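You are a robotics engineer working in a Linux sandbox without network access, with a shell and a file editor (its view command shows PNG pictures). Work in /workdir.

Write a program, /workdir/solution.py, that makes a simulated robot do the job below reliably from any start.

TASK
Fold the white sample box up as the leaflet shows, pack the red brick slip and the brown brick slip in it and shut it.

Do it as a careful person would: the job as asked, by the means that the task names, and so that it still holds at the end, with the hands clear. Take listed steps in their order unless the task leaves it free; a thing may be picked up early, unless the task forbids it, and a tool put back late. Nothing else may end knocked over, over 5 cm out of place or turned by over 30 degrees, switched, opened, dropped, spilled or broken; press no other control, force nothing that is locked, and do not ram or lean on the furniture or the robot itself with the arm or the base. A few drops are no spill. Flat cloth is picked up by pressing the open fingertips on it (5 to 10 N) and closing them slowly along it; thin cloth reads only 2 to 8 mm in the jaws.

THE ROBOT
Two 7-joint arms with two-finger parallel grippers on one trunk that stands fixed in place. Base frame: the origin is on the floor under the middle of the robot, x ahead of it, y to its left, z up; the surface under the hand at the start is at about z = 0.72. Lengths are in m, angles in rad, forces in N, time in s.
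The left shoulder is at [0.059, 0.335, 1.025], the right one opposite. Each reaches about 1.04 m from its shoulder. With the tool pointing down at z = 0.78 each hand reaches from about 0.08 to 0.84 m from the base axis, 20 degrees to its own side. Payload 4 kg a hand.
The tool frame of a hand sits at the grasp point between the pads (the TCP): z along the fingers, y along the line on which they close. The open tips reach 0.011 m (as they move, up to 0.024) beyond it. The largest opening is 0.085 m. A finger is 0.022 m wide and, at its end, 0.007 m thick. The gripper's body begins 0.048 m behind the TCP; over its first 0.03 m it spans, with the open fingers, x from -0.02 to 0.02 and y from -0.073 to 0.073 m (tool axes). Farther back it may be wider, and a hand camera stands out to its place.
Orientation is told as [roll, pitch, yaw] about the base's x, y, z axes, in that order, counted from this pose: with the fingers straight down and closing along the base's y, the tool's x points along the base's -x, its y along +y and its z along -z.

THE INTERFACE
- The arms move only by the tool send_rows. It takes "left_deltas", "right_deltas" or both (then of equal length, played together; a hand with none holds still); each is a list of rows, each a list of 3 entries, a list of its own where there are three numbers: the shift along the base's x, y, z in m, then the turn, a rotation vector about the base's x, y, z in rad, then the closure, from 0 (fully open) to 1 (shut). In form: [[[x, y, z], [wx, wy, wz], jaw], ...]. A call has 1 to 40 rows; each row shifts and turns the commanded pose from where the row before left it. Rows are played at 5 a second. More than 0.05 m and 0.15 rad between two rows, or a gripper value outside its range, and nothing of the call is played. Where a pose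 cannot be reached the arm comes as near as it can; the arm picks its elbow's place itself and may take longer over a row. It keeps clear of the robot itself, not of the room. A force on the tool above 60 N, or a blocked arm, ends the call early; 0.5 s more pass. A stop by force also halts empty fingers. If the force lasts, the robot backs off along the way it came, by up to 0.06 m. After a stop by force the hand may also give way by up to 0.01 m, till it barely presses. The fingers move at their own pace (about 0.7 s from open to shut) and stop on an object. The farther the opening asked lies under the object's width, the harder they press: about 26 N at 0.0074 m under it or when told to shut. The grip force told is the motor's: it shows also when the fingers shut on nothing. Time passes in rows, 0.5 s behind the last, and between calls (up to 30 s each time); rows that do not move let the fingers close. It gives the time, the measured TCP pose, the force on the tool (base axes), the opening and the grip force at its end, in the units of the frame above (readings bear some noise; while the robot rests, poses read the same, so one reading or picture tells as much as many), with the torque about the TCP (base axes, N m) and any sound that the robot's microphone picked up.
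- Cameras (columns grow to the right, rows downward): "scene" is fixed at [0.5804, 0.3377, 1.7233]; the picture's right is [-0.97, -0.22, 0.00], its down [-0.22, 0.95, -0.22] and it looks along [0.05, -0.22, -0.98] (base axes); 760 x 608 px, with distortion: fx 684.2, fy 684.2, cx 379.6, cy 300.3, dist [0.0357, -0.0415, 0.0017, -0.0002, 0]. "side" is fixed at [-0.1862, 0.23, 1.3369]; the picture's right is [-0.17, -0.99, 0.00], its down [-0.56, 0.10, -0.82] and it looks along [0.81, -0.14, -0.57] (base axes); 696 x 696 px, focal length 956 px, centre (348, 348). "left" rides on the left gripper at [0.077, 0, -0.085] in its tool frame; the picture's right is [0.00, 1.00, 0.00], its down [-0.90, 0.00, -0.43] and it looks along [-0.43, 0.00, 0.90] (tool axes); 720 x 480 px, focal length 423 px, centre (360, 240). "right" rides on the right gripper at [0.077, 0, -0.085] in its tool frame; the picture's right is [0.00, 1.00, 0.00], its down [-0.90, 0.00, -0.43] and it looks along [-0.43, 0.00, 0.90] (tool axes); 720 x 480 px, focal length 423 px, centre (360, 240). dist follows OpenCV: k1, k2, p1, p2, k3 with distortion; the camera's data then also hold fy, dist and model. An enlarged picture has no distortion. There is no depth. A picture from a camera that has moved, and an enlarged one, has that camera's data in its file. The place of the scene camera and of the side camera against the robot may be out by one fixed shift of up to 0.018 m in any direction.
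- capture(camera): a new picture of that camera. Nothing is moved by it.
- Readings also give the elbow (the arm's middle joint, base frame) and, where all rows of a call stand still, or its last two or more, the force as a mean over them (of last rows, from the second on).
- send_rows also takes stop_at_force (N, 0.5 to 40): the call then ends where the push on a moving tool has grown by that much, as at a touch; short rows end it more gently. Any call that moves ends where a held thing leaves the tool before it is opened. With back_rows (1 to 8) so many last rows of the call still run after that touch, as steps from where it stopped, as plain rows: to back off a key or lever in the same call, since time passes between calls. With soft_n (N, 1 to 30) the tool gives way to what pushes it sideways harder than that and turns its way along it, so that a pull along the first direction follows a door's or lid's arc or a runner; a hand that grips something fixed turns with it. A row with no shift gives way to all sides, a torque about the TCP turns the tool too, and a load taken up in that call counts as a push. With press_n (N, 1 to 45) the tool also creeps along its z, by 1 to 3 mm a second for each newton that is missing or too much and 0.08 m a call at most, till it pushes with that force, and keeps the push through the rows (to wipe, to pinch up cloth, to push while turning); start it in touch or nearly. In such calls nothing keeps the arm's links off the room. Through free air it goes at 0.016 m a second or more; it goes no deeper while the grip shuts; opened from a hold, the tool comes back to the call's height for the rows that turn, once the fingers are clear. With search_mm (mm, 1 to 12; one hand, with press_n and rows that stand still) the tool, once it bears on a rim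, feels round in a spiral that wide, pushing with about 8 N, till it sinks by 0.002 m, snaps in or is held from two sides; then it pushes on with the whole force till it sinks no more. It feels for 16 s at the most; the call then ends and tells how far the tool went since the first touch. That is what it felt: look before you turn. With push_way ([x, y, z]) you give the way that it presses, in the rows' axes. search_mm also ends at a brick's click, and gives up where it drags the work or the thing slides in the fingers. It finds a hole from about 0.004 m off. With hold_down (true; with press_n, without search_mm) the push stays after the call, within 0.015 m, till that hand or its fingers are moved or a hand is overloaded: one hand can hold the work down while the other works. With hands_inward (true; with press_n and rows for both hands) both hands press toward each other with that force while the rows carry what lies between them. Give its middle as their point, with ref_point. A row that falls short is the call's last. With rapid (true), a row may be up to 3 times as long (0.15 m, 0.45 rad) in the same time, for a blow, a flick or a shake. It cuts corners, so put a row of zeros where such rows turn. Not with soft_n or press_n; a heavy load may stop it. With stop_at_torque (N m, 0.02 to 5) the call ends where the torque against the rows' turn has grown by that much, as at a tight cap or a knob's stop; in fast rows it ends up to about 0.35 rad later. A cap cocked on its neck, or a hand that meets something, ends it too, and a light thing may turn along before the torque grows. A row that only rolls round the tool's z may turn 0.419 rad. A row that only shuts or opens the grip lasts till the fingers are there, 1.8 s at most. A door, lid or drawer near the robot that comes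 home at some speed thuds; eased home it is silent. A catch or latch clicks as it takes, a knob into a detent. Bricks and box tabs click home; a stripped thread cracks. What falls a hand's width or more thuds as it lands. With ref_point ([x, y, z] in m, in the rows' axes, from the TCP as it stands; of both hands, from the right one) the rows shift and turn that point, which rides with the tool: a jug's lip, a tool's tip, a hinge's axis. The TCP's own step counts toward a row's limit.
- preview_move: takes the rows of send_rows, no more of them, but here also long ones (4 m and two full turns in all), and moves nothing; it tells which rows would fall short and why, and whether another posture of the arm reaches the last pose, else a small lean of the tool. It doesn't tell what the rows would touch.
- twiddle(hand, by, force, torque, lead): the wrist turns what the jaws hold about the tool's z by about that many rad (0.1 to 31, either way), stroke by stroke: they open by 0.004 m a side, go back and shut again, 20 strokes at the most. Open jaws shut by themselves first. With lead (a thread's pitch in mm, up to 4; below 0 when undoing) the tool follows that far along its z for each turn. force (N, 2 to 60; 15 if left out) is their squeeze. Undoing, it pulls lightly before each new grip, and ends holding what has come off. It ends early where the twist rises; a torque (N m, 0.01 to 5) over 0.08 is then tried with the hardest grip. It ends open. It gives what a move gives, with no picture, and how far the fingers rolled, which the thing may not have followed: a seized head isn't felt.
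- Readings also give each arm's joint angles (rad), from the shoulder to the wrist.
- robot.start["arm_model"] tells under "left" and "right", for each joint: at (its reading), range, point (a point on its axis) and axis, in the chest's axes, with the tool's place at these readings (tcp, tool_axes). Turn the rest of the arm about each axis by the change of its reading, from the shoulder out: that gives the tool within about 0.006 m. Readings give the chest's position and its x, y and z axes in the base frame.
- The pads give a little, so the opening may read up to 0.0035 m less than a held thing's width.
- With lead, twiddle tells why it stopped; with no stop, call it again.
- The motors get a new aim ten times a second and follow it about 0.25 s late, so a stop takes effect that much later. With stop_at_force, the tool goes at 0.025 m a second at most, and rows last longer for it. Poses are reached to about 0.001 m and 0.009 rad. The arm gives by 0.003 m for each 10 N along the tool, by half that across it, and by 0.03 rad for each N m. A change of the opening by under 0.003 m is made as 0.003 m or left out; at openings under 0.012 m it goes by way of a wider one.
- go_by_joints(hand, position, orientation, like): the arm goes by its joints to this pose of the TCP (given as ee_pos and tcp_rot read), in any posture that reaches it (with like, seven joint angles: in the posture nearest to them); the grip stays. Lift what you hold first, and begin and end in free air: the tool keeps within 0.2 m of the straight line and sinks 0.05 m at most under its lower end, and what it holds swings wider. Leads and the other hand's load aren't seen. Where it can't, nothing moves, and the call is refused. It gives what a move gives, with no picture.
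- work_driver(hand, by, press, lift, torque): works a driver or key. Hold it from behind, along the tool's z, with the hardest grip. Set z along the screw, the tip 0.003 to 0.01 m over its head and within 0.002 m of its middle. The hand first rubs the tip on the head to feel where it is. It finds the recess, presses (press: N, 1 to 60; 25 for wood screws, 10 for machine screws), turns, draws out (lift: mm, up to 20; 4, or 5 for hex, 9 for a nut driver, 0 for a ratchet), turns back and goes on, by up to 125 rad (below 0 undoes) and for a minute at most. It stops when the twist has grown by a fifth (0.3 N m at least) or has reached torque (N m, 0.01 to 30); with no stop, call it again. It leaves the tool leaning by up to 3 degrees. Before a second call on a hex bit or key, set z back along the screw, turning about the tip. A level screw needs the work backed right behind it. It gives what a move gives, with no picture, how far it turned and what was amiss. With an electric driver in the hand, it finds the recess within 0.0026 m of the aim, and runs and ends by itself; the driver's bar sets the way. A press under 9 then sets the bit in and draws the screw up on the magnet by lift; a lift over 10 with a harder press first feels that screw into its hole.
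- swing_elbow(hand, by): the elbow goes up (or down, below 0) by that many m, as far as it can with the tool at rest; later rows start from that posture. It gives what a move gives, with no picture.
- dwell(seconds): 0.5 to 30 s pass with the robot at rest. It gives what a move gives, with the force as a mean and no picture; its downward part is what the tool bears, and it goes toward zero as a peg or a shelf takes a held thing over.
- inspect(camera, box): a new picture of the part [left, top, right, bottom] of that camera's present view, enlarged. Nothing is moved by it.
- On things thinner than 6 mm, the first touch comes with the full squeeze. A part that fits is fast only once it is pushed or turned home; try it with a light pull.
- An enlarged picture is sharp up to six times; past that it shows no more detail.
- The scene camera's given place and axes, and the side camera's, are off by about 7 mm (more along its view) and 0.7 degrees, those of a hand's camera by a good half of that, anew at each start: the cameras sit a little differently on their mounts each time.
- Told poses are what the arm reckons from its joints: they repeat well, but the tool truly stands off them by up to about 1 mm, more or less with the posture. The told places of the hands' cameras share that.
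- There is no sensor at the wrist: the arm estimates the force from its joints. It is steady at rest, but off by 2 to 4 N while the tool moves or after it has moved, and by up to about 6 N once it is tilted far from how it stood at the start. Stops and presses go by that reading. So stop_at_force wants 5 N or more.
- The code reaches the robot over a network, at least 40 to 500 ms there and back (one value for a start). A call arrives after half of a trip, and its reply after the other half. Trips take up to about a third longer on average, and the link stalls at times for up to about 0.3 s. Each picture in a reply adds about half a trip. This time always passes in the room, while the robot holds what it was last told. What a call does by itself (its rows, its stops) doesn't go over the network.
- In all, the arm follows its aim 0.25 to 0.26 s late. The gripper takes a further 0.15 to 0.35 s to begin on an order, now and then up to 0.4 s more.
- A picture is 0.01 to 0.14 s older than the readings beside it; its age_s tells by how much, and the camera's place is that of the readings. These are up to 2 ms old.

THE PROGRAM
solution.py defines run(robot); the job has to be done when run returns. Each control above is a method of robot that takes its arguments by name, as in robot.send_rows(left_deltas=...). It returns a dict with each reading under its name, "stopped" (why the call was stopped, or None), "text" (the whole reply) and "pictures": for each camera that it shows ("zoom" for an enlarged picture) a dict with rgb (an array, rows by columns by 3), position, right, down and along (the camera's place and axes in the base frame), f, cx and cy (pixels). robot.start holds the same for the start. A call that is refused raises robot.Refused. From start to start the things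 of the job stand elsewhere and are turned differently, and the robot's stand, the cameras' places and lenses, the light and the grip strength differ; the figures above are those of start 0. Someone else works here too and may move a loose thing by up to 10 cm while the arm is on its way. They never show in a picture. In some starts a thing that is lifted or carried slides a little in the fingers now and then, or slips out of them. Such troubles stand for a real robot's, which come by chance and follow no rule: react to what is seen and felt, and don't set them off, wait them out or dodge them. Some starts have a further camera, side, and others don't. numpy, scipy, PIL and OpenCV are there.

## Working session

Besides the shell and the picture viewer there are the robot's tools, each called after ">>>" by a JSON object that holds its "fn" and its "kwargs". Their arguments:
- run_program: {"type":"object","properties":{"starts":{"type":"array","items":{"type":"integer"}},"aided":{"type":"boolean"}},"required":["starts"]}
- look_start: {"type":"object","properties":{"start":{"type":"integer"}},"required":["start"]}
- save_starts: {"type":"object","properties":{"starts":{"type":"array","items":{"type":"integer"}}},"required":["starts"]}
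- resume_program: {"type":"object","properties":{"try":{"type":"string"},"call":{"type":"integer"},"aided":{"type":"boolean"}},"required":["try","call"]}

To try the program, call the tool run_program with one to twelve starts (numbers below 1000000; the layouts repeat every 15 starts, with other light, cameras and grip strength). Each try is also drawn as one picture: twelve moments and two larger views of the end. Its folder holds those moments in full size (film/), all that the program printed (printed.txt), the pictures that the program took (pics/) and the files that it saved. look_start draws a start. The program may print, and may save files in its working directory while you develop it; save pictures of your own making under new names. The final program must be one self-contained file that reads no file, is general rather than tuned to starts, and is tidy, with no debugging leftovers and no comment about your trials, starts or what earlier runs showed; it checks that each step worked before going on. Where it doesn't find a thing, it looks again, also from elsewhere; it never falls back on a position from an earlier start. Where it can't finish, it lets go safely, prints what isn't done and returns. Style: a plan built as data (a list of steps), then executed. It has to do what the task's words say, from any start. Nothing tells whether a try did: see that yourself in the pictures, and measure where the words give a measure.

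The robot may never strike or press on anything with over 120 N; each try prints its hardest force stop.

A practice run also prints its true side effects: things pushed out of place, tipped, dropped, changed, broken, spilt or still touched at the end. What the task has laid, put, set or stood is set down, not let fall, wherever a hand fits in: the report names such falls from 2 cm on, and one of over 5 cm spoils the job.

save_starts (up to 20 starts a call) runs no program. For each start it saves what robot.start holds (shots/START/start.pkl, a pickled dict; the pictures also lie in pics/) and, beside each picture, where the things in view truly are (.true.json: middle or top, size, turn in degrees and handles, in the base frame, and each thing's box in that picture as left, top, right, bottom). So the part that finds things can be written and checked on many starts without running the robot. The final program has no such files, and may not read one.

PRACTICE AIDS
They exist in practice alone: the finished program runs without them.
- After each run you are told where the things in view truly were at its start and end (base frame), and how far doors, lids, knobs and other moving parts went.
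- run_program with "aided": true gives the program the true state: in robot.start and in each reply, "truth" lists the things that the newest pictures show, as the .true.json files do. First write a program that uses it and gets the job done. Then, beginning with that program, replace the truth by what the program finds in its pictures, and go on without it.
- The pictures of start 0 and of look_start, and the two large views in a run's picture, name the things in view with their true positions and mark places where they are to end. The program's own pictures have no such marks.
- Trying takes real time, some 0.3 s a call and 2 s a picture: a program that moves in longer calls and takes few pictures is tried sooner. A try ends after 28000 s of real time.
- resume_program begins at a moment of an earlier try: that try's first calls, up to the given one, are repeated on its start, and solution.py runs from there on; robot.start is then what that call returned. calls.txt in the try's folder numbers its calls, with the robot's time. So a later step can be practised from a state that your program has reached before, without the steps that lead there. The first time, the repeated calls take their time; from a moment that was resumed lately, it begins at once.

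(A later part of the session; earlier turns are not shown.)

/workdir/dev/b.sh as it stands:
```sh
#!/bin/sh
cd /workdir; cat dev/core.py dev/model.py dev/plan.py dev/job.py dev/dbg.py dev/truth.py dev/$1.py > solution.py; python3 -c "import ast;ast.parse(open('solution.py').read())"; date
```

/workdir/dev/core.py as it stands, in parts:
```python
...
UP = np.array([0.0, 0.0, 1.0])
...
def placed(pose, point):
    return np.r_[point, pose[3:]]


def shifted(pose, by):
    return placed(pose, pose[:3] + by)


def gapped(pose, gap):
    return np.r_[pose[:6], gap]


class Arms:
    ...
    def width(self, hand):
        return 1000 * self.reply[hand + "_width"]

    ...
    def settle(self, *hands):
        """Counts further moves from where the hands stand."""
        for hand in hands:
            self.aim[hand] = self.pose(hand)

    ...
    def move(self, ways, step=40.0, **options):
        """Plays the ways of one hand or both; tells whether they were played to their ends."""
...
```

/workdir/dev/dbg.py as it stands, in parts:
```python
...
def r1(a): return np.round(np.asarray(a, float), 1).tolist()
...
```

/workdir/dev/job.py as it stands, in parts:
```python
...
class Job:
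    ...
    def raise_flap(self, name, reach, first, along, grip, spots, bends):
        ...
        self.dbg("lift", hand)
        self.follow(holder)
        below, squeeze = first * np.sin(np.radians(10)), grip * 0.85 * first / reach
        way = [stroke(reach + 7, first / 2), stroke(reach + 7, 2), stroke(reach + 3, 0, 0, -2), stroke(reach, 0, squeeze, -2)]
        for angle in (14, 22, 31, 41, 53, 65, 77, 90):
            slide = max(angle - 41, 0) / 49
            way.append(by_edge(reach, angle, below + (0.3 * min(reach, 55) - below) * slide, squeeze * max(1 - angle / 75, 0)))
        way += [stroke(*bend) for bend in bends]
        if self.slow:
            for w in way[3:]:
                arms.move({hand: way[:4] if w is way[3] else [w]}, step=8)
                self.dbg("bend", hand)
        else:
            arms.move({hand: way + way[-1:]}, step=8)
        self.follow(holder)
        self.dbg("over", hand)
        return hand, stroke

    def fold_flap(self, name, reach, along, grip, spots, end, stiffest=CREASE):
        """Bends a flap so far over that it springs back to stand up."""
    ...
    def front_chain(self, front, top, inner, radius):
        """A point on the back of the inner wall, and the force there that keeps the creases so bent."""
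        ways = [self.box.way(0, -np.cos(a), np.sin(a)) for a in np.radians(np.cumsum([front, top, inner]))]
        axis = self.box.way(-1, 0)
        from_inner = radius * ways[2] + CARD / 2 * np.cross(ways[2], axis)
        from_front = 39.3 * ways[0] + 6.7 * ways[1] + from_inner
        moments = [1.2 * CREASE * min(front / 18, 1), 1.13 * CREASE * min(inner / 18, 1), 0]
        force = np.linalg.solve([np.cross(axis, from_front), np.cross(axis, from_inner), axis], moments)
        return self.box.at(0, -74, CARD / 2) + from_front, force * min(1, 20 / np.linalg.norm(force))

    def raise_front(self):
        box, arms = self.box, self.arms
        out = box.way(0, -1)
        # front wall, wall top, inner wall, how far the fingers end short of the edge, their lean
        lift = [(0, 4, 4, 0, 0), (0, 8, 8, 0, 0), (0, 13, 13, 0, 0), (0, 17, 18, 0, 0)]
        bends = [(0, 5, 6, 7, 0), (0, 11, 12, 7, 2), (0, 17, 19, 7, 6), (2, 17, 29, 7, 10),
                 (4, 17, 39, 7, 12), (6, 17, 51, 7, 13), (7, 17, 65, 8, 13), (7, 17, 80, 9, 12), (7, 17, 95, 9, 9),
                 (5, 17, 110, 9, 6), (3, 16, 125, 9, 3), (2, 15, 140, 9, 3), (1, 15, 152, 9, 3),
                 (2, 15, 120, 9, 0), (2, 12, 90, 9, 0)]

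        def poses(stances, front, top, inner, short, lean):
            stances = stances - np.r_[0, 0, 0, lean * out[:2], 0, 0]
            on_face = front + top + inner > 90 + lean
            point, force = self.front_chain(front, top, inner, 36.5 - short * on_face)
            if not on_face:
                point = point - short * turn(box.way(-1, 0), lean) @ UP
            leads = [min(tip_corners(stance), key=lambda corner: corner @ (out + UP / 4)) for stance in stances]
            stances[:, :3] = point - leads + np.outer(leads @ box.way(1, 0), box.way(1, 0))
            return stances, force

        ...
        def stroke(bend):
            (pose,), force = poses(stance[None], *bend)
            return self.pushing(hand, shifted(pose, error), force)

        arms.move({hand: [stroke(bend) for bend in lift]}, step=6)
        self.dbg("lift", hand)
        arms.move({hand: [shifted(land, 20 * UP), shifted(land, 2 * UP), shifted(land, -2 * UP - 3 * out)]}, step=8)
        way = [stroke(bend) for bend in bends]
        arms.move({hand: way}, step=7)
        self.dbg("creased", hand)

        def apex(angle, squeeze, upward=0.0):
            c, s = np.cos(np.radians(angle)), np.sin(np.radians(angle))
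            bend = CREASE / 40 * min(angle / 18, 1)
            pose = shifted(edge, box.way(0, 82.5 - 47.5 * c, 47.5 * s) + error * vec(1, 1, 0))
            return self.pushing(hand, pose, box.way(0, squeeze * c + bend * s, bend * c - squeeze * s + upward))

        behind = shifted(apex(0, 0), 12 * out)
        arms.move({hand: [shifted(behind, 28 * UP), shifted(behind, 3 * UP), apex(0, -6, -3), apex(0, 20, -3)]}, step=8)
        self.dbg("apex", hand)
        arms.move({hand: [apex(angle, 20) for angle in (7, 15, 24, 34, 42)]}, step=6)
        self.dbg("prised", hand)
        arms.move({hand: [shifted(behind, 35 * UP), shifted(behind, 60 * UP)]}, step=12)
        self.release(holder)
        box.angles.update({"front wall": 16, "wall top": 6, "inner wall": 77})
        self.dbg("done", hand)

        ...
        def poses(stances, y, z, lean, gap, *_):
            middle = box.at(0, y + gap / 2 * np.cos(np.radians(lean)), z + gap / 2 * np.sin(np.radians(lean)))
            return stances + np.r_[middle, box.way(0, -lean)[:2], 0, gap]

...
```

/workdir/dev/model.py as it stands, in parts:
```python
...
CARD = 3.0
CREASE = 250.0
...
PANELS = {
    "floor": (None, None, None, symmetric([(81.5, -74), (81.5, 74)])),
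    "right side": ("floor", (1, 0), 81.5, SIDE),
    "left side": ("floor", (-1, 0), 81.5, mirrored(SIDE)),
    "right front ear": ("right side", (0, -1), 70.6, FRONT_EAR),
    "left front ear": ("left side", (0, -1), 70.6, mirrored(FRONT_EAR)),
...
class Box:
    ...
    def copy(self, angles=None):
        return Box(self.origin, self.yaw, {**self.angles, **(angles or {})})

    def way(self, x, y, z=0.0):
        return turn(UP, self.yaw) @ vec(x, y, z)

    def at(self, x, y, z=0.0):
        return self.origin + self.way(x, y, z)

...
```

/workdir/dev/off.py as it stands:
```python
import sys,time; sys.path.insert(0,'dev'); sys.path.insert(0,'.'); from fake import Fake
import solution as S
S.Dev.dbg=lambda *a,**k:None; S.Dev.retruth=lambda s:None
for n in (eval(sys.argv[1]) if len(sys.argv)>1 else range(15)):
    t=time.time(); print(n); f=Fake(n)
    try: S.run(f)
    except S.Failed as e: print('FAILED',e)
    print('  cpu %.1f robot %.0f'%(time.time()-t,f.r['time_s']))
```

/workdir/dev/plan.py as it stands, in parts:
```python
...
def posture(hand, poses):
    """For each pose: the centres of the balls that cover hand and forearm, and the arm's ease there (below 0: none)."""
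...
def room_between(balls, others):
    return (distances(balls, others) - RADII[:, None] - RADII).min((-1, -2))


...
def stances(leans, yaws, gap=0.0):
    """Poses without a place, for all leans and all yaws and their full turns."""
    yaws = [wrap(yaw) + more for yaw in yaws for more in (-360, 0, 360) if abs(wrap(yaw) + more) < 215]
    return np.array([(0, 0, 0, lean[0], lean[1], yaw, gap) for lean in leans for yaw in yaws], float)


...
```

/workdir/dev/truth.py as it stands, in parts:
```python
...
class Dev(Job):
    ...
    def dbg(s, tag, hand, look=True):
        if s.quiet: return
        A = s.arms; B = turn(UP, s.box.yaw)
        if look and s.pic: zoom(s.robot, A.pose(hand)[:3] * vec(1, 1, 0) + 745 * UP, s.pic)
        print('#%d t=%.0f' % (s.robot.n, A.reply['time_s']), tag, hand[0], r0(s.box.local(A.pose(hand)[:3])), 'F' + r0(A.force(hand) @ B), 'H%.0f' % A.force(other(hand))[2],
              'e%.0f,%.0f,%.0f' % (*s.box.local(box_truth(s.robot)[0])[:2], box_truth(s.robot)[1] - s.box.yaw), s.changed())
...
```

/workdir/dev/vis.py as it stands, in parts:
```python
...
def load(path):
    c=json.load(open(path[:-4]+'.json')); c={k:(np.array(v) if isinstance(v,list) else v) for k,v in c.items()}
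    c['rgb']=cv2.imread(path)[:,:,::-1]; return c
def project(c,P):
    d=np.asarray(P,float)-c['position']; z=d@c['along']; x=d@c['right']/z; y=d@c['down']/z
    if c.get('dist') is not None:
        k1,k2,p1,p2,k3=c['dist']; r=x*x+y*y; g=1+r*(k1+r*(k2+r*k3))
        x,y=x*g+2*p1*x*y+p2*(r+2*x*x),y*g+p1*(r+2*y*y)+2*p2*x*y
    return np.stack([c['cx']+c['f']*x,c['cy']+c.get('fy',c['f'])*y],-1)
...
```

View /workdir/v/a.png

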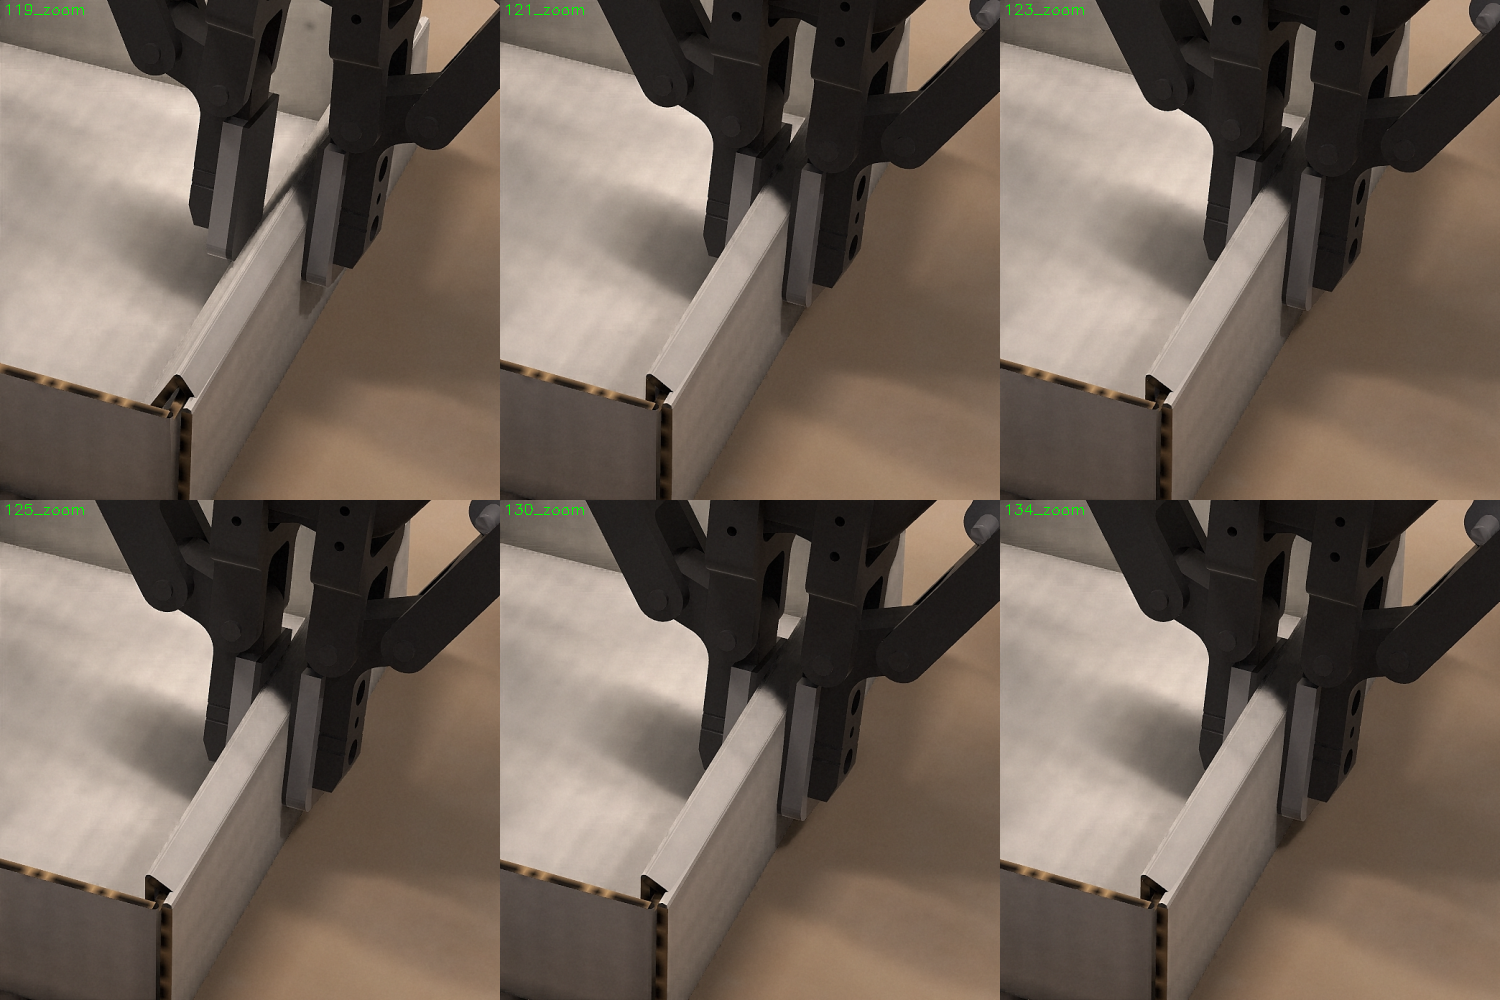

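```bash
cd /workdir; cp dev/job.py dev/job_iwcrease.bak; python3 - <<'EOF'
s=open('dev/job.py').read()
a=s.index("        from_inner = radius * ways[2]"); b=s.index("        return self.box.at(0, -74, CARD / 2) + from_front")
s=s[:a]+'''        from_top = 6.7 * ways[1] + radius * ways[2] + CARD / 2 * np.cross(ways[2], axis)
        from_front = 39.3 * ways[0] + from_top
        moments = [1.15 * CREASE * min(front / 18, 1), 1.15 * CREASE * min(top / 18, 1), 0]
        force = np.linalg.solve([np.cross(axis, from_front), np.cross(axis, from_top), axis], moments)
'''+s[b:]
a=s.index("        bends = [(0, 5, 6, 7, 0)"); b=s.index("        def poses(stances, front, top, inner, short, lean)")
s=s[:a]+'''        bends = [(0, 5, 6, 7, 0), (0, 11, 12, 7, 2), (3, 17, 16, 7, 5), (8, 24, 16, 7, 8), (11, 33, 16, 7, 10),
                 (13, 44, 16, 7, 11), (13, 56, 16, 7, 11), (13, 70, 16, 8, 11), (12, 85, 16, 9, 9),
                 (8, 102, 16, 9, 6), (4, 119, 16, 9, 3), (2, 134, 16, 9, 3), (1, 146, 16, 9, 3),
                 (2, 120, 10, 9, 0), (2, 90, 8, 9, 0)]

'''+s[b:]
s=s.replace("82.5 - 47.5 * c, 47.5 * s","82.5 - 41 * c, 41 * s")
s=s.replace('''        arms.move({hand: way}, step=7)
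        self.dbg("creased", hand)''','''        if self.slow:
            for i in range(0, len(way), 2):
                arms.move({hand: way[max(i - 1, 0):i + 1]}, step=7)
                self.dbg("crease", hand)
        else:
            arms.move({hand: way}, step=7)
        self.dbg("creased", hand)''')
s=s.replace('box.angles.update({"front wall": 16, "wall top": 6, "inner wall": 77})','box.angles.update({"front wall": 18, "wall top": 73, "inner wall": 5})')
open('dev/job.py','w').write(s)
EOF
cat > dev/e4.py <<'EOF'
def run(robot):
    J = Dev(robot); J.pic = 70; J.slow = True
    J.box.angles.update({k: 77 if 'side' in k else 84 for k in PANELS if 'side' in k or 'ear' in k})
    J.raise_front()
EOF
dev/b.sh e4; python3 dev/off.py "[0]"
```

```text
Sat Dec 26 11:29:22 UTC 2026
0
  share right [-0.0, -167.1, 0.4] [-0.5, -0.8, 57.0, 0.0] hold [-0.0, 58.0, 5.7] [0.0, 12.0, -60.0, 0.0] room 38.1
  cpu 1.1 robot 34
```

>>> {"fn": "resume_program", "kwargs": {"try": "036_start0", "call": 50, "aided": true}}

```text
start 0: the program ran to its end; ended at 148 s after 32 calls; force stops 0; side effects: none; picture: runs/039_start0/film.png
truly, at the start (base frame, m): white sample box middle [0.588, 0.101, 0.721], turned -33.0 degrees; red brick slip middle [0.321, 0.01, 0.73], turned -124.0 degrees; white sample box inside top [0.589, 0.103, 0.723], turned -33.0 degrees; brown brick slip middle [0.49, -0.16, 0.73], turned 125.0 degrees; white sample box inner wall middle [0.512, -0.016, 0.721], turned to 0.0 degrees (shut 90.0, open 0.0); white sample box wall top middle [0.525, 0.003, 0.721], turned to 0.0 degrees (shut 90.0, open 0.0); white sample box right front ear middle [0.621, -0.033, 0.721], turned to 0.0 degrees (shut 90.0, open 0.0); white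 sample box front wall middle [0.537, 0.022, 0.721], turned to -0.0 degrees (shut 90.0, open 0.0); white sample box left front ear middle [0.452, 0.076, 0.721], turned to 0.0 degrees (shut 90.0, open 0.0); white sample box right side middle [0.673, 0.046, 0.721], turned to 0.0 degrees (shut 90.0, open 0.0); white sample box left back ear middle [0.554, 0.234, 0.721], turned to 0.0 degrees (shut 90.0, open 0.0); white sample box left side middle [0.503, 0.156, 0.721], turned to 0.0 degrees (shut 90.0, open 0.0); white sample box left lid wing middle [0.612, 0.306, 0.721], turned to 0.0 degrees (shut 90.0, open 0.0); white sample box back wall middle [0.639, 0.18, 0.721], turned to -0.0 degrees (shut 90.0, open 0.0); leaflet middle [0.879, -0.05, 0.853], turned -144.0 degrees; white sample box lid middle [0.687, 0.254, 0.721], turned to 0.0 degrees (shut 90.0, open 0.0)
truly, at the end (base frame, m): white sample box middle [0.586, 0.105, 0.721], turned -33.0 degrees; red brick slip middle [0.321, 0.01, 0.73], turned -124.0 degrees; white sample box inside top [0.587, 0.106, 0.723], turned -33.0 degrees; brown brick slip middle [0.49, -0.16, 0.73], turned 125.0 degrees; white sample box back wall middle [0.637, 0.183, 0.722], turned to 0.1 degrees (shut 90.0, open 0.0); white sample box right back ear middle [0.678, 0.13, 0.745], turned to 84.7 degrees (shut 90.0, open 0.0); white sample box inner wall middle [0.525, 0.014, 0.76], turned to 77.3 degrees (shut 90.0, open 0.0); white sample box wall top middle [0.523, 0.011, 0.74], turned to 6.4 degrees (shut 90.0, open 0.0); white sample box left back ear middle [0.571, 0.2, 0.746], turned to 87.9 degrees (shut 90.0, open 0.0); white sample box front wall middle [0.535, 0.028, 0.73], turned to 24.7 degrees (shut 90.0, open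 0.0); white sample box right side middle [0.657, 0.058, 0.741], turned to 79.4 degrees (shut 90.0, open 0.0); white sample box right front ear middle [0.596, 0.009, 0.745], turned to 81.8 degrees (shut 90.0, open 0.0); white sample box left front ear middle [0.492, 0.078, 0.746], turned to 83.0 degrees (shut 90.0, open 0.0); white sample box left side middle [0.513, 0.153, 0.74], turned to 74.9 degrees (shut 90.0, open 0.0); white sample box lid middle [0.686, 0.257, 0.722], turned to -0.1 degrees (shut 90.0, open 0.0); white sample box right lid wing middle [0.764, 0.208, 0.722], turned to -0.0 degrees (shut 90.0, open 0.0)
truly, parts that move: white sample box inner wall turns from 90 (shut) to 0 (open) degrees: 0 at the start, 0 to 150.6 on the way, 77.3 at the end; white sample box wall top turns from 90 (shut) to 0 (open) degrees: 0 at the start, 0 to 18 on the way, 6.4 at the end; white sample box right front ear turns from 90 (shut) to 0 (open) degrees: 0 at the start, -78.1 to 155.1 on the way, 81.8 at the end; white sample box front wall turns from 90 (shut) to 0 (open) degrees: -0 at the start, -0.2 to 55.4 on the way, 24.7 at the end; white sample box left front ear turns from 90 (shut) to 0 (open) degrees: 0 at the start, -67.1 to 159.8 on the way, 83 at the end; white sample box right side turns from 90 (shut) to 0 (open) degrees: 0 at the start, 0 to 161.1 on the way, 79.4 at the end; white sample box left back ear turns from 90 (shut) to 0 (open) degrees: 0 at the start, -67 to 164.1 on the way, 87.9 at the end; white sample box left side turns from 90 (shut) to 0 (open) degrees: 0 at the start, 0 to 158.4 on the way, 74.9 at the end
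  share right [-0.0, -167.1, 0.4] [-0.5, -0.8, 57.0, 0.0] hold [15.0, 58.0, 4.5] [6.0, 10.4, -30.0, 0.0] room 35.9
#5 t=123 edge [-0.2, -0.3, 0.8] r [1,-168,1] F[0,-21,4] H38 e1,-0,0 lbe=88 lfe=83 ls=75 rbe=85 rfe=82 rs=79
#7 t=125 lift r [0,-161,24] F[0,-20,6] H38 e1,-0,0 iw=19 wt=16
#10 t=128 crease r [0,-167,2] F[-1,-21,2] H38 e0,1,0 iw=5 wt=2
#12 t=130 crease r [0,-158,24] F[-1,-19,10] H38 e0,1,0 iw=25 wt=17
#14 t=131 crease r [0,-144,40] F[0,-6,4] H38 e0,1,0 fw=6 iw=46
#16 t=133 crease r [0,-129,48] F[0,-5,3] H38 e0,1,0 fw=12 iw=61 wt=18
#18 t=134 crease r [0,-111,44] F[-1,-5,3] H38 e0,1,0 fw=13 iw=93
#20 t=136 crease r [-1,-99,29] F[-1,-3,4] H38 e0,1,0 fw=5 iw=127 wt=17
#22 t=137 crease r [0,-90,15] F[1,-1,6] H38 e0,1,0 fw=0 iw=151 wt=15
#24 t=139 crease r [-1,-117,38] F[-2,4,6] H38 e0,1,0 iw=105 wt=6
#25 t=139 creased r [-1,-117,38] F[-2,4,6] H38 e0,1,0 
#27 t=142 apex r [1,-131,1] F[2,-24,6] H38 e0,1,0 iw=98
#29 t=144 prised r [1,-112,32] F[2,-5,4] H38 e-0,3,-1 fw=55 iw=78 wt=8
#32 t=148 done r [1,-142,61] F[1,0,0] H-1 e0,-0,0 fw=25 iw=77 wt=6
```

```bash
cd /workdir; cp dev/job.py dev/job_wtcrease.bak; cp dev/job_iwcrease.bak dev/job.py; cat > dev/e6.py <<'EOF'
def run(robot):
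    J = Dev(robot); J.pic = 80; A = J.arms; h = 'right'; box = J.box
    A.aim[h][6] = 0; A.settle(h); A.aim['left'][6] = 0; A.settle('left')
    print(r1(A.aim['left']), r1(A.aim['right']))
    st = np.r_[0, 0, 0, box.way(-22, 8)[:2], box.yaw - 10, 0]
    p = placed(st, box.at(-58, -67, 62))
    b = {k: posture(k, v[None]) for k, v in (('left', shifted(p, -20 * UP)), ('right', A.aim['right']))}
    print('room', room_between(b['left'][0], b['right'][0]), b['left'][1])
    if room_between(b['left'][0], b['right'][0]) < 5: return
    A.move({'left': [shifted(A.aim['left'], 65 * UP), placed(st, box.at(-70, 20, 68)), p]})
    for z in (48, 42, 36, 30, 25):
        A.move({'left': [placed(st, box.at(-58, -67, z))] * 3}, step=4)
        J.dbg('w=%.1f' % A.width(h), 'left')
    A.move({'left': [p, shifted(p, box.way(-20, 40, 30))]}, step=10)
    J.dbg('off', 'left')
    A.move({h: [gapped(A.aim[h], 40)] * 5 + [shifted(gapped(A.aim[h], 40), 70 * UP)]}, step=10)
    J.dbg('open', h)
EOF
dev/b.sh e6; python3 dev/off.py "[0]"; tail -1 runs/038_start0/calls.txt
```

```text
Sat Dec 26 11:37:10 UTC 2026
0
[473.0, 268.6, 1029.1, -0.0, 0.1, -180.0, 0.0] [527.2, -134.8, 942.2, -0.1, 0.0, 179.9, 0.0]
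room [146.7142258] [2.24756107]
  cpu 0.0 robot 20
107 182.4 s inspect
```

>>> {"fn": "resume_program", "kwargs": {"try": "038_start0", "call": 107, "aided": true}}

```text
start 0: the program ran to its end; ended at 182 s after 0 calls; force stops 0; side effects: samples is still touched; samples front is still touched; samples inner is still touched; picture: runs/040_start0/film.png
truly, at the start (base frame, m): white sample box middle [0.588, 0.101, 0.721], turned -33.0 degrees; red brick slip middle [0.321, 0.01, 0.73], turned -124.0 degrees; white sample box inside top [0.589, 0.103, 0.723], turned -33.0 degrees; brown brick slip middle [0.49, -0.16, 0.73], turned 125.0 degrees; white sample box inner wall middle [0.512, -0.016, 0.721], turned to 0.0 degrees (shut 90.0, open 0.0); white sample box wall top middle [0.525, 0.003, 0.721], turned to 0.0 degrees (shut 90.0, open 0.0); white sample box right front ear middle [0.621, -0.033, 0.721], turned to 0.0 degrees (shut 90.0, open 0.0); white sample box front wall middle [0.537, 0.022, 0.721], turned to -0.0 degrees (shut 90.0, open 0.0); white sample box left front ear middle [0.452, 0.076, 0.721], turned to 0.0 degrees (shut 90.0, open 0.0); white sample box right side middle [0.673, 0.046, 0.721], turned to 0.0 degrees (shut 90.0, open 0.0); white sample box left back ear middle [0.554, 0.234, 0.721], turned to 0.0 degrees (shut 90.0, open 0.0); white sample box left side middle [0.503, 0.156, 0.721], turned to 0.0 degrees (shut 90.0, open 0.0); white sample box left lid wing middle [0.612, 0.306, 0.721], turned to 0.0 degrees (shut 90.0, open 0.0); white sample box back wall middle [0.639, 0.18, 0.721], turned to -0.0 degrees (shut 90.0, open 0.0); leaflet middle [0.879, -0.05, 0.853], turned -144.0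 degrees; white sample box lid middle [0.687, 0.254, 0.721], turned to 0.0 degrees (shut 90.0, open 0.0)
truly, at the end (base frame, m): white sample box middle [0.586, 0.105, 0.721], turned -33.0 degrees; red brick slip middle [0.321, 0.01, 0.73], turned -124.0 degrees; white sample box inside top [0.587, 0.106, 0.723], turned -33.0 degrees; brown brick slip middle [0.49, -0.16, 0.73], turned 125.0 degrees; white sample box wall top middle [0.548, 0.045, 0.762], turned to 60.4 degrees (shut 90.0, open 0.0); white sample box inner wall middle [0.549, 0.048, 0.744], turned to 118.9 degrees (shut 90.0, open 0.0); white sample box front wall middle [0.546, 0.042, 0.741], turned to 90.6 degrees (shut 90.0, open 0.0); white sample box back wall middle [0.637, 0.184, 0.721], turned to 0.0 degrees (shut 90.0, open 0.0); white sample box right front ear middle [0.597, 0.014, 0.742], turned to 90.0 degrees (shut 90.0, open 0.0); white sample box left back ear middle [0.574, 0.197, 0.742], turned to 87.8 degrees (shut 90.0, open 0.0); white sample box left front ear middle [0.499, 0.077, 0.742], turned to 90.0 degrees (shut 90.0, open 0.0); white sample box right back ear middle [0.676, 0.133, 0.742], turned to 84.6 degrees (shut 90.0, open 0.0); white sample box left side middle [0.517, 0.149, 0.741], turned to 87.2 degrees (shut 90.0, open 0.0); white sample box right side middle [0.655, 0.06, 0.741], turned to 87.2 degrees (shut 90.0, open 0.0); white sample box lid middle [0.684, 0.258, 0.722], turned to -0.0 degrees (shut 90.0, open 0.0); white sample box left lid wing middle [0.609, 0.31, 0.722], turned to 0.0 degrees (shut 90.0, open 0.0)
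truly, parts that move: white sample box inner wall turns from 90 (shut) to 0 (open) degrees: 0 at the start, 0 to 122 on the way, 118.9 at the end; white sample box wall top turns from 90 (shut) to 0 (open) degrees: 0 at the start, 0 to 60.4 on the way, 60.4 at the end; white sample box right front ear turns from 90 (shut) to 0 (open) degrees: 0 at the start, 0 to 90 on the way, 90 at the end; white sample box front wall turns from 90 (shut) to 0 (open) degrees: -0 at the start, -0 to 90.7 on the way, 90.6 at the end; white sample box left front ear turns from 90 (shut) to 0 (open) degrees: 0 at the start, 0 to 90 on the way, 90 at the end; white sample box right side turns from 90 (shut) to 0 (open) degrees: 0 at the start, 0 to 87.2 on the way, 87.2 at the end; white sample box left back ear turns from 90 (shut) to 0 (open) degrees: 0 at the start, 0 to 87.8 on the way, 87.8 at the end; white sample box left side turns from 90 (shut) to 0 (open) degrees: 0 at the start, 0 to 87.2 on the way, 87.2 at the end
[616.2, 151.4, 724.9, -1.8, 12.3, -60.3, 0.0] [547.6, 45.2, 731.9, 9.8, -6.6, -32.9, 0.0]
room [-32.88988394] [2.27608519]
```

```bash
cd /workdir; python3 - <<'EOF'
s=open('dev/e6.py').read()
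a=s.index("    st = np.r_"); b=s.index("    A.move({'left': [shifted(A.aim['left'], 65")
s=s[:a]+'''    sts = stances([box.way(-a, b) for a in (14, 22, 30) for b in (0, 8, 16)], np.arange(0, 360, 15)) + np.r_[box.at(-58, -67, 42), 0, 0, 0, 0]
    balls, ease = posture('left', sts); room = room_between(balls, posture('right', A.aim['right'][None])[0])
    i = np.argmax(np.minimum(room, 25) + np.minimum(ease, 10) - np.linalg.norm(sts[:, 3:5], axis=1) / 3 - abs(sts[:, 5] + 60) / 30)
    st = sts[i]; print(r1(st), room[i], ease[i]); p = placed(st, box.at(-58, -67, 64))
    if room[i] < 5: return
'''+s[b:]
open('dev/e6.py','w').write(s)
EOF
dev/b.sh e6; python3 dev/off.py "[0]"
```

```text
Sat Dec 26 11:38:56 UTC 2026
0
[473.0, 268.6, 1029.1, -0.0, 0.1, -180.0, 0.0] [527.2, -134.8, 942.2, -0.1, 0.0, 179.9, 0.0]
[502.9, 76.4, 762.0, -7.4, 14.3, -60.0, 0.0] 127.95815931512476 11.98401592921957
  cpu 0.1 robot 20
```

>>> {"fn": "resume_program", "kwargs": {"try": "038_start0", "call": 107, "aided": true}}

```text
start 0: the program ran to its end; ended at 202 s after 16 calls; force stops 0; side effects: none; picture: runs/041_start0/film.png
truly, at the start (base frame, m): white sample box middle [0.588, 0.101, 0.721], turned -33.0 degrees; red brick slip middle [0.321, 0.01, 0.73], turned -124.0 degrees; white sample box inside top [0.589, 0.103, 0.723], turned -33.0 degrees; brown brick slip middle [0.49, -0.16, 0.73], turned 125.0 degrees; white sample box inner wall middle [0.512, -0.016, 0.721], turned to 0.0 degrees (shut 90.0, open 0.0); white sample box wall top middle [0.525, 0.003, 0.721], turned to 0.0 degrees (shut 90.0, open 0.0); white sample box right front ear middle [0.621, -0.033, 0.721], turned to 0.0 degrees (shut 90.0, open 0.0); white sample box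 front wall middle [0.537, 0.022, 0.721], turned to -0.0 degrees (shut 90.0, open 0.0); white sample box left front ear middle [0.452, 0.076, 0.721], turned to 0.0 degrees (shut 90.0, open 0.0); white sample box right side middle [0.673, 0.046, 0.721], turned to 0.0 degrees (shut 90.0, open 0.0); white sample box left back ear middle [0.554, 0.234, 0.721], turned to 0.0 degrees (shut 90.0, open 0.0); white sample box left side middle [0.503, 0.156, 0.721], turned to 0.0 degrees (shut 90.0, open 0.0); white sample box left lid wing middle [0.612, 0.306, 0.721], turned to 0.0 degrees (shut 90.0, open 0.0); white sample box back wall middle [0.639, 0.18, 0.721], turned to -0.0 degrees (shut 90.0, open 0.0); leaflet middle [0.879, -0.05, 0.853], turned -144.0 degrees; white sample box lid middle [0.687, 0.254, 0.721], turned to 0.0 degrees (shut 90.0, open 0.0)
truly, at the end (base frame, m): white sample box middle [0.587, 0.107, 0.722], turned -33.0 degrees; red brick slip middle [0.321, 0.01, 0.73], turned -124.0 degrees; white sample box inside top [0.588, 0.108, 0.723], turned -33.0 degrees; brown brick slip middle [0.49, -0.16, 0.73], turned 125.0 degrees; white sample box wall top middle [0.549, 0.047, 0.761], turned to 78.0 degrees (shut 90.0, open 0.0); white sample box inner wall middle [0.551, 0.05, 0.743], turned to 100.7 degrees (shut 90.0, open 0.0); white sample box front wall middle [0.547, 0.044, 0.741], turned to 89.4 degrees (shut 90.0, open 0.0); white sample box right front ear middle [0.597, 0.016, 0.742], turned to 89.5 degrees (shut 90.0, open 0.0); white sample box left front ear middle [0.5, 0.078, 0.742], turned to 89.5 degrees (shut 90.0, open 0.0); white sample box left side middle [0.518, 0.151, 0.741], turned to 88.4 degrees (shut 90.0, open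 0.0); white sample box right side middle [0.656, 0.063, 0.741], turned to 88.4 degrees (shut 90.0, open 0.0); white sample box left back ear middle [0.575, 0.199, 0.741], turned to 87.7 degrees (shut 90.0, open 0.0); white sample box right back ear middle [0.676, 0.136, 0.741], turned to 84.6 degrees (shut 90.0, open 0.0); white sample box back wall middle [0.637, 0.186, 0.722], turned to -0.0 degrees (shut 90.0, open 0.0); white sample box left lid wing middle [0.609, 0.312, 0.722], turned to 0.0 degrees (shut 90.0, open 0.0); white sample box lid middle [0.685, 0.261, 0.721], turned to 0.0 degrees (shut 90.0, open 0.0)
truly, parts that move: white sample box inner wall turns from 90 (shut) to 0 (open) degrees: 0 at the start, 0 to 118.9 on the way, 100.7 at the end; white sample box wall top turns from 90 (shut) to 0 (open) degrees: 0 at the start, 0 to 80.3 on the way, 78 at the end; white sample box right front ear turns from 90 (shut) to 0 (open) degrees: 0 at the start, 0 to 90 on the way, 89.5 at the end; white sample box front wall turns from 90 (shut) to 0 (open) degrees: -0 at the start, -0 to 90.6 on the way, 89.4 at the end; white sample box left front ear turns from 90 (shut) to 0 (open) degrees: 0 at the start, 0 to 90 on the way, 89.5 at the end; white sample box right side turns from 90 (shut) to 0 (open) degrees: 0 at the start, 0 to 88.4 on the way, 88.4 at the end; white sample box left back ear turns from 90 (shut) to 0 (open) degrees: 0 at the start, 0 to 87.8 on the way, 87.7 at the end; white sample box left side turns from 90 (shut) to 0 (open) degrees: 0 at the start, 0 to 88.4 on the way, 88.4 at the end
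[616.2, 151.4, 724.9, -1.8, 12.3, -60.3, 0.0] [547.6, 45.2, 731.9, 9.8, -6.6, -32.9, 0.0]
[500.9, 80.4, 762.0, -9.7, 25.4, 90.0, 0.0] 21.09391840613887 12.445018008777271
#4 t=190 w=9.2 l [-59,-67,46] F[0,0,-0] H16 e0,0,0 fw=91 iw=119 lbe=88 lfe=90 ls=87 rbe=85 rfe=90 rs=87 wt=60
#6 t=191 w=9.2 l [-58,-67,45] F[0,0,8] H16 e0,0,0 wt=61
#8 t=193 w=9.2 l [-58,-67,44] F[-4,1,18] H16 e0,0,0 iw=118
#10 t=194 w=9.2 l [-57,-66,43] F[-6,2,27] H15 e1,-1,0 fw=90 iw=116 ls=88 rs=88 wt=64
  [11 send_rows] heard: click, click
#12 t=196 w=9.2 l [-56,-65,41] F[-6,2,32] H12 e1,-1,0 iw=100 wt=80
#14 t=198 off l [-79,-27,93] F[-1,0,-0] H13 e1,-1,0 
#16 t=201 open r [-1,-76,73] F[1,-1,-1] H-0 e-0,2,0 fw=89 iw=101 wt=78
```

```bash
cd /workdir
cat > dev/e7.py <<'EOF'
def run(robot):
    J = Dev(robot); J.pic = 80
    J.box.angles.update({k: 90 for k in PANELS if 'side' in k or 'ear' in k or k in ('front wall', 'wall top', 'inner wall')})
    print('box', r1(J.box.origin), J.box.yaw)
    for name, reach, along, spots in (('right lid wing', 29.8, (0, 185), [(-x, y) for x in (0, 25) for y in (140, 185)]),
            ('left lid wing', 29.8, (0, 185), [(x, y) for x in (0, 20) for y in (140, 185)]),
            ('lid flap', 29.8, (0, 0), [(0, y) for y in (125, 150)])):
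        try: J.fold_flap(name, reach, along, 25, spots, 180)
        except Failed as e: print('FAILED', name, e)
EOF
dev/b.sh e7; python3 dev/off.py "range(15)" | grep -v cpu | cut -c1-150; tail -1 runs/041_start0/calls.txt
```

```text
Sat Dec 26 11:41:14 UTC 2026
0
box [588.0, 101.0, 720.0] -33.0
FAILED right lid wing the hands find no room
  share left [-126.0, 185.0, 2.0] [2.4, 5.6, -33.0, 0.0] hold [0.0, 140.0, 9.9] [-16.0, -27.7, -90.0, 0.0] room 36.8
  share left [0.0, 300.0, 2.0] [-2.0, 2.5, 57.0, 0.0] hold [-0.0, 125.0, 7.9] [-11.0, -19.1, -90.0, 0.0] room 35.4
1
box [573.0, 22.0, 720.0] -76.0
  share right [126.0, 185.0, 2.0] [-17.2, -5.3, -76.0, 0.0] hold [-25.0, 185.0, 9.9] [0.0, 32.0, -60.0, 0.0] room 39.1
  share left [-126.0, 185.0, 2.0] [-3.2, 0.2, 104.0, 0.0] hold [-0.0, 140.0, 9.9] [-16.0, -27.7, -90.0, 0.0] room 37.3
FAILED lid flap the hands find no room
2
box [596.0, 158.0, 720.0] -73.0
FAILED right lid wing the hands find no room
  share left [-126.0, 185.0, 2.0] [-3.2, 0.1, 107.0, 0.0] hold [20.0, 140.0, 9.9] [-27.7, -16.0, 180.0, 0.0] room 25.7
FAILED lid flap the hands find no room
3
box [565.0, 70.0, 720.0] -60.0
  share right [126.0, 185.0, 2.0] [-22.9, -14.4, 120.0, 0.0] hold [-25.0, 185.0, 9.9] [0.0, 32.0, -60.0, 0.0] room 19.2
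  share left [-126.0, 185.0, 2.0] [2.1, 2.4, -60.0, 0.0] hold [20.0, 140.0, 9.9] [-16.0, -27.7, -90.0, 0.0] room 36.0
  share left [0.0, 300.0, 2.0] [-11.1, 21.3, 30.0, 0.0] hold [0.0, 125.0, 7.9] [-11.0, -19.1, -90.0, 0.0] room 52.1
4
box [550.0, 57.0, 720.0] -53.0
  share right [126.0, 185.0, 2.0] [-21.0, -17.0, 127.0, 0.0] hold [-25.0, 185.0, 7.9] [0.0, 22.0, 60.0, 0.0] room 14.0
  share left [-126.0, 185.0, 2.0] [1.8, 2.6, 127.0, 0.0] hold [20.0, 140.0, 9.9] [-0.0, -32.0, 120.0, 0.0] room 37.0
  share left [0.0, 300.0, 2.0] [-6.4, 10.2, 37.0, 0.0] hold [-0.0, 125.0, 7.9] [-0.0, -22.0, 120.0, 0.0] room 38.8
5
box [547.0, 174.0, 720.0] -63.0
FAILED right lid wing the hands find no room
  share left [-126.0, 185.0, 2.0] [10.2, 6.3, -63.0, 0.0] hold [20.0, 140.0, 9.9] [-16.0, -27.7, 90.0, 0.0] room 37.7
  share left [0.0, 300.0, 2.0] [-8.6, 19.2, 27.0, 0.0] hold [-0.0, 125.0, 9.9] [-16.0, -27.7, 90.0, 0.0] room 44.0
6
box [594.0, 32.0, 720.0] -42.0
FAILED right lid wing the hands find no room
  share left [-126.0, 185.0, 2.0] [7.3, 9.6, -42.0, 0.0] hold [20.0, 140.0, 7.9] [-11.0, -19.1, -90.0, 0.0] room 34.2
  share left [0.0, 300.0, 2.0] [-8.2, 8.8, 48.0, 0.0] hold [-0.0, 125.0, 7.9] [-11.0, -19.1, -90.0, 0.0] room 37.4
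7
box [568.0, 129.0, 720.0] -18.0
FAILED right lid wing the hands find no room
  share left [-126.0, 185.0, 2.0] [0.9, 6.0, -18.0, 0.0] hold [20.0, 140.0, 9.9] [-16.0, -27.7, -90.0, 0.0] room 34.1
  share left [-0.0, 300.0, 2.0] [3.2, 0.0, 72.0, 0.0] hold [-0.0, 125.0, 7.9] [-11.0, -19.1, -90.0, 0.0] room 34.2
8
box [598.0, 118.0, 720.0] -68.0
FAILED right lid wing the hands find no room
  share left [-126.0, 185.0, 2.0] [-0.4, 0.9, -68.0, 0.0] hold [20.0, 140.0, 9.9] [-27.7, -16.0, 180.0, 0.0] room 23.4
FAILED lid flap the hands find no room
9
box [610.0, 88.0, 720.0] -47.0
FAILED right lid wing the hands find no room
  share left [-126.0, 185.0, 2.0] [3.7, 4.8, 133.0, 0.0] hold [20.0, 140.0, 9.9] [-16.0, -27.7, 30.0, 0.0] room 35.6
  share left [-0.0, 300.0, 2.0] [-15.6, 18.2, 43.0, 0.0] hold [-0.0, 150.0, 9.9] [-16.0, -27.7, 30.0, 0.0] room 46.0
10
box [546.0, 98.0, 720.0] -67.0
  share right [126.0, 185.0, 2.0] [-24.5, -11.5, 113.0, 0.0] hold [-25.0, 185.0, 7.1] [0.0, 22.0, 90.0, 0.0] room 17.5
  travel room 3.5 legs 5
  share left [-126.0, 185.0, 2.0] [-0.4, 0.9, 113.0, 0.0] hold [20.0, 140.0, 9.9] [-0.0, -32.0, 120.0, 0.0] room 37.5
  travel room 15.0 legs 3
  share left [-0.0, 300.0, 2.0] [-8.5, 22.5, 23.0, 0.0] hold [0.0, 125.0, 7.1] [-22.0, 0.0, 180.0, 0.0] room 45.5
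11
box [591.0, 161.0, 720.0] -72.0
FAILED right lid wing the hands find no room
  share left [-126.0, 185.0, 2.0] [-0.3, 1.0, -72.0, 0.0] hold [20.0, 140.0, 9.9] [-27.7, -16.0, 180.0, 0.0] room 26.6
FAILED lid flap the hands find no room
12
box [619.0, 152.0, 720.0] -42.0
FAILED right lid wing the hands find no room
  share left [-126.0, 185.0, 2.0] [7.3, 9.6, -42.0, 0.0] hold [20.0, 140.0, 10.4] [-21.0, -36.4, 60.0, 0.0] room 37.8
  share left [-0.0, 300.0, 2.0] [-14.9, 14.8, 48.0, 0.0] hold [-0.0, 125.0, 9.9] [-27.7, -16.0, 0.0, 0.0] room 44.4
13
box [587.0, 51.0, 720.0] -97.0
  share right [126.0, 185.0, 2.0] [-15.0, 0.8, -97.0, 0.0] hold [-25.0, 140.0, 9.9] [0.0, 32.0, 60.0, 0.0] room 36.1
  share left [-126.0, 185.0, 2.0] [-14.8, 2.8, 83.0, 0.0] hold [20.0, 140.0, 9.9] [-0.0, -32.0, -60.0, 0.0] room 34.1
FAILED lid flap the hands find no room
14
box [623.0, 170.0, 720.0] -52.0
FAILED right lid wing the hands find no room
  share left [-126.0, 185.0, 2.0] [1.7, 2.6, 128.0, 0.0] hold [20.0, 140.0, 10.4] [-21.0, -36.4, 60.0, 0.0] room 32.7
FAILED lid flap the hands find no room
123 201.5 s inspect
```

```bash
cd /workdir; cat > dev/top.py <<'EOF'
import sys; sys.path.insert(0,'dev'); from vis import *
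ims=[]
for n in range(15):
    c=load(glob.glob('shots/%d/pics/*scene.png'%n)[0]); s=0.4
    X,Y=np.meshgrid(np.arange(1100,100,-1/s),np.arange(600,-400,-1/s),indexing='ij')
    uv=project(c,np.stack([X,Y,0*X+720],-1)/1000).astype(np.float32)-.5
    im=cv2.remap(np.ascontiguousarray(c['rgb']),uv[...,0],uv[...,1],cv2.INTER_LINEAR)[:,:,::-1].copy()
    for y,col in((335,(255,0,0)),(-335,(0,0,255))): cv2.circle(im,(int((600-y)*s),int((1100-59)*s)),int(700*s),col,1)
    cv2.putText(im,str(n),(5,20),0,0.7,(0,255,0),2); ims.append(im)
cv2.imwrite('v/a.png',np.vstack([np.hstack(ims[i:i+5]) for i in(0,5,10)]))
EOF
python3 dev/top.py
```

```text
(no output)
```

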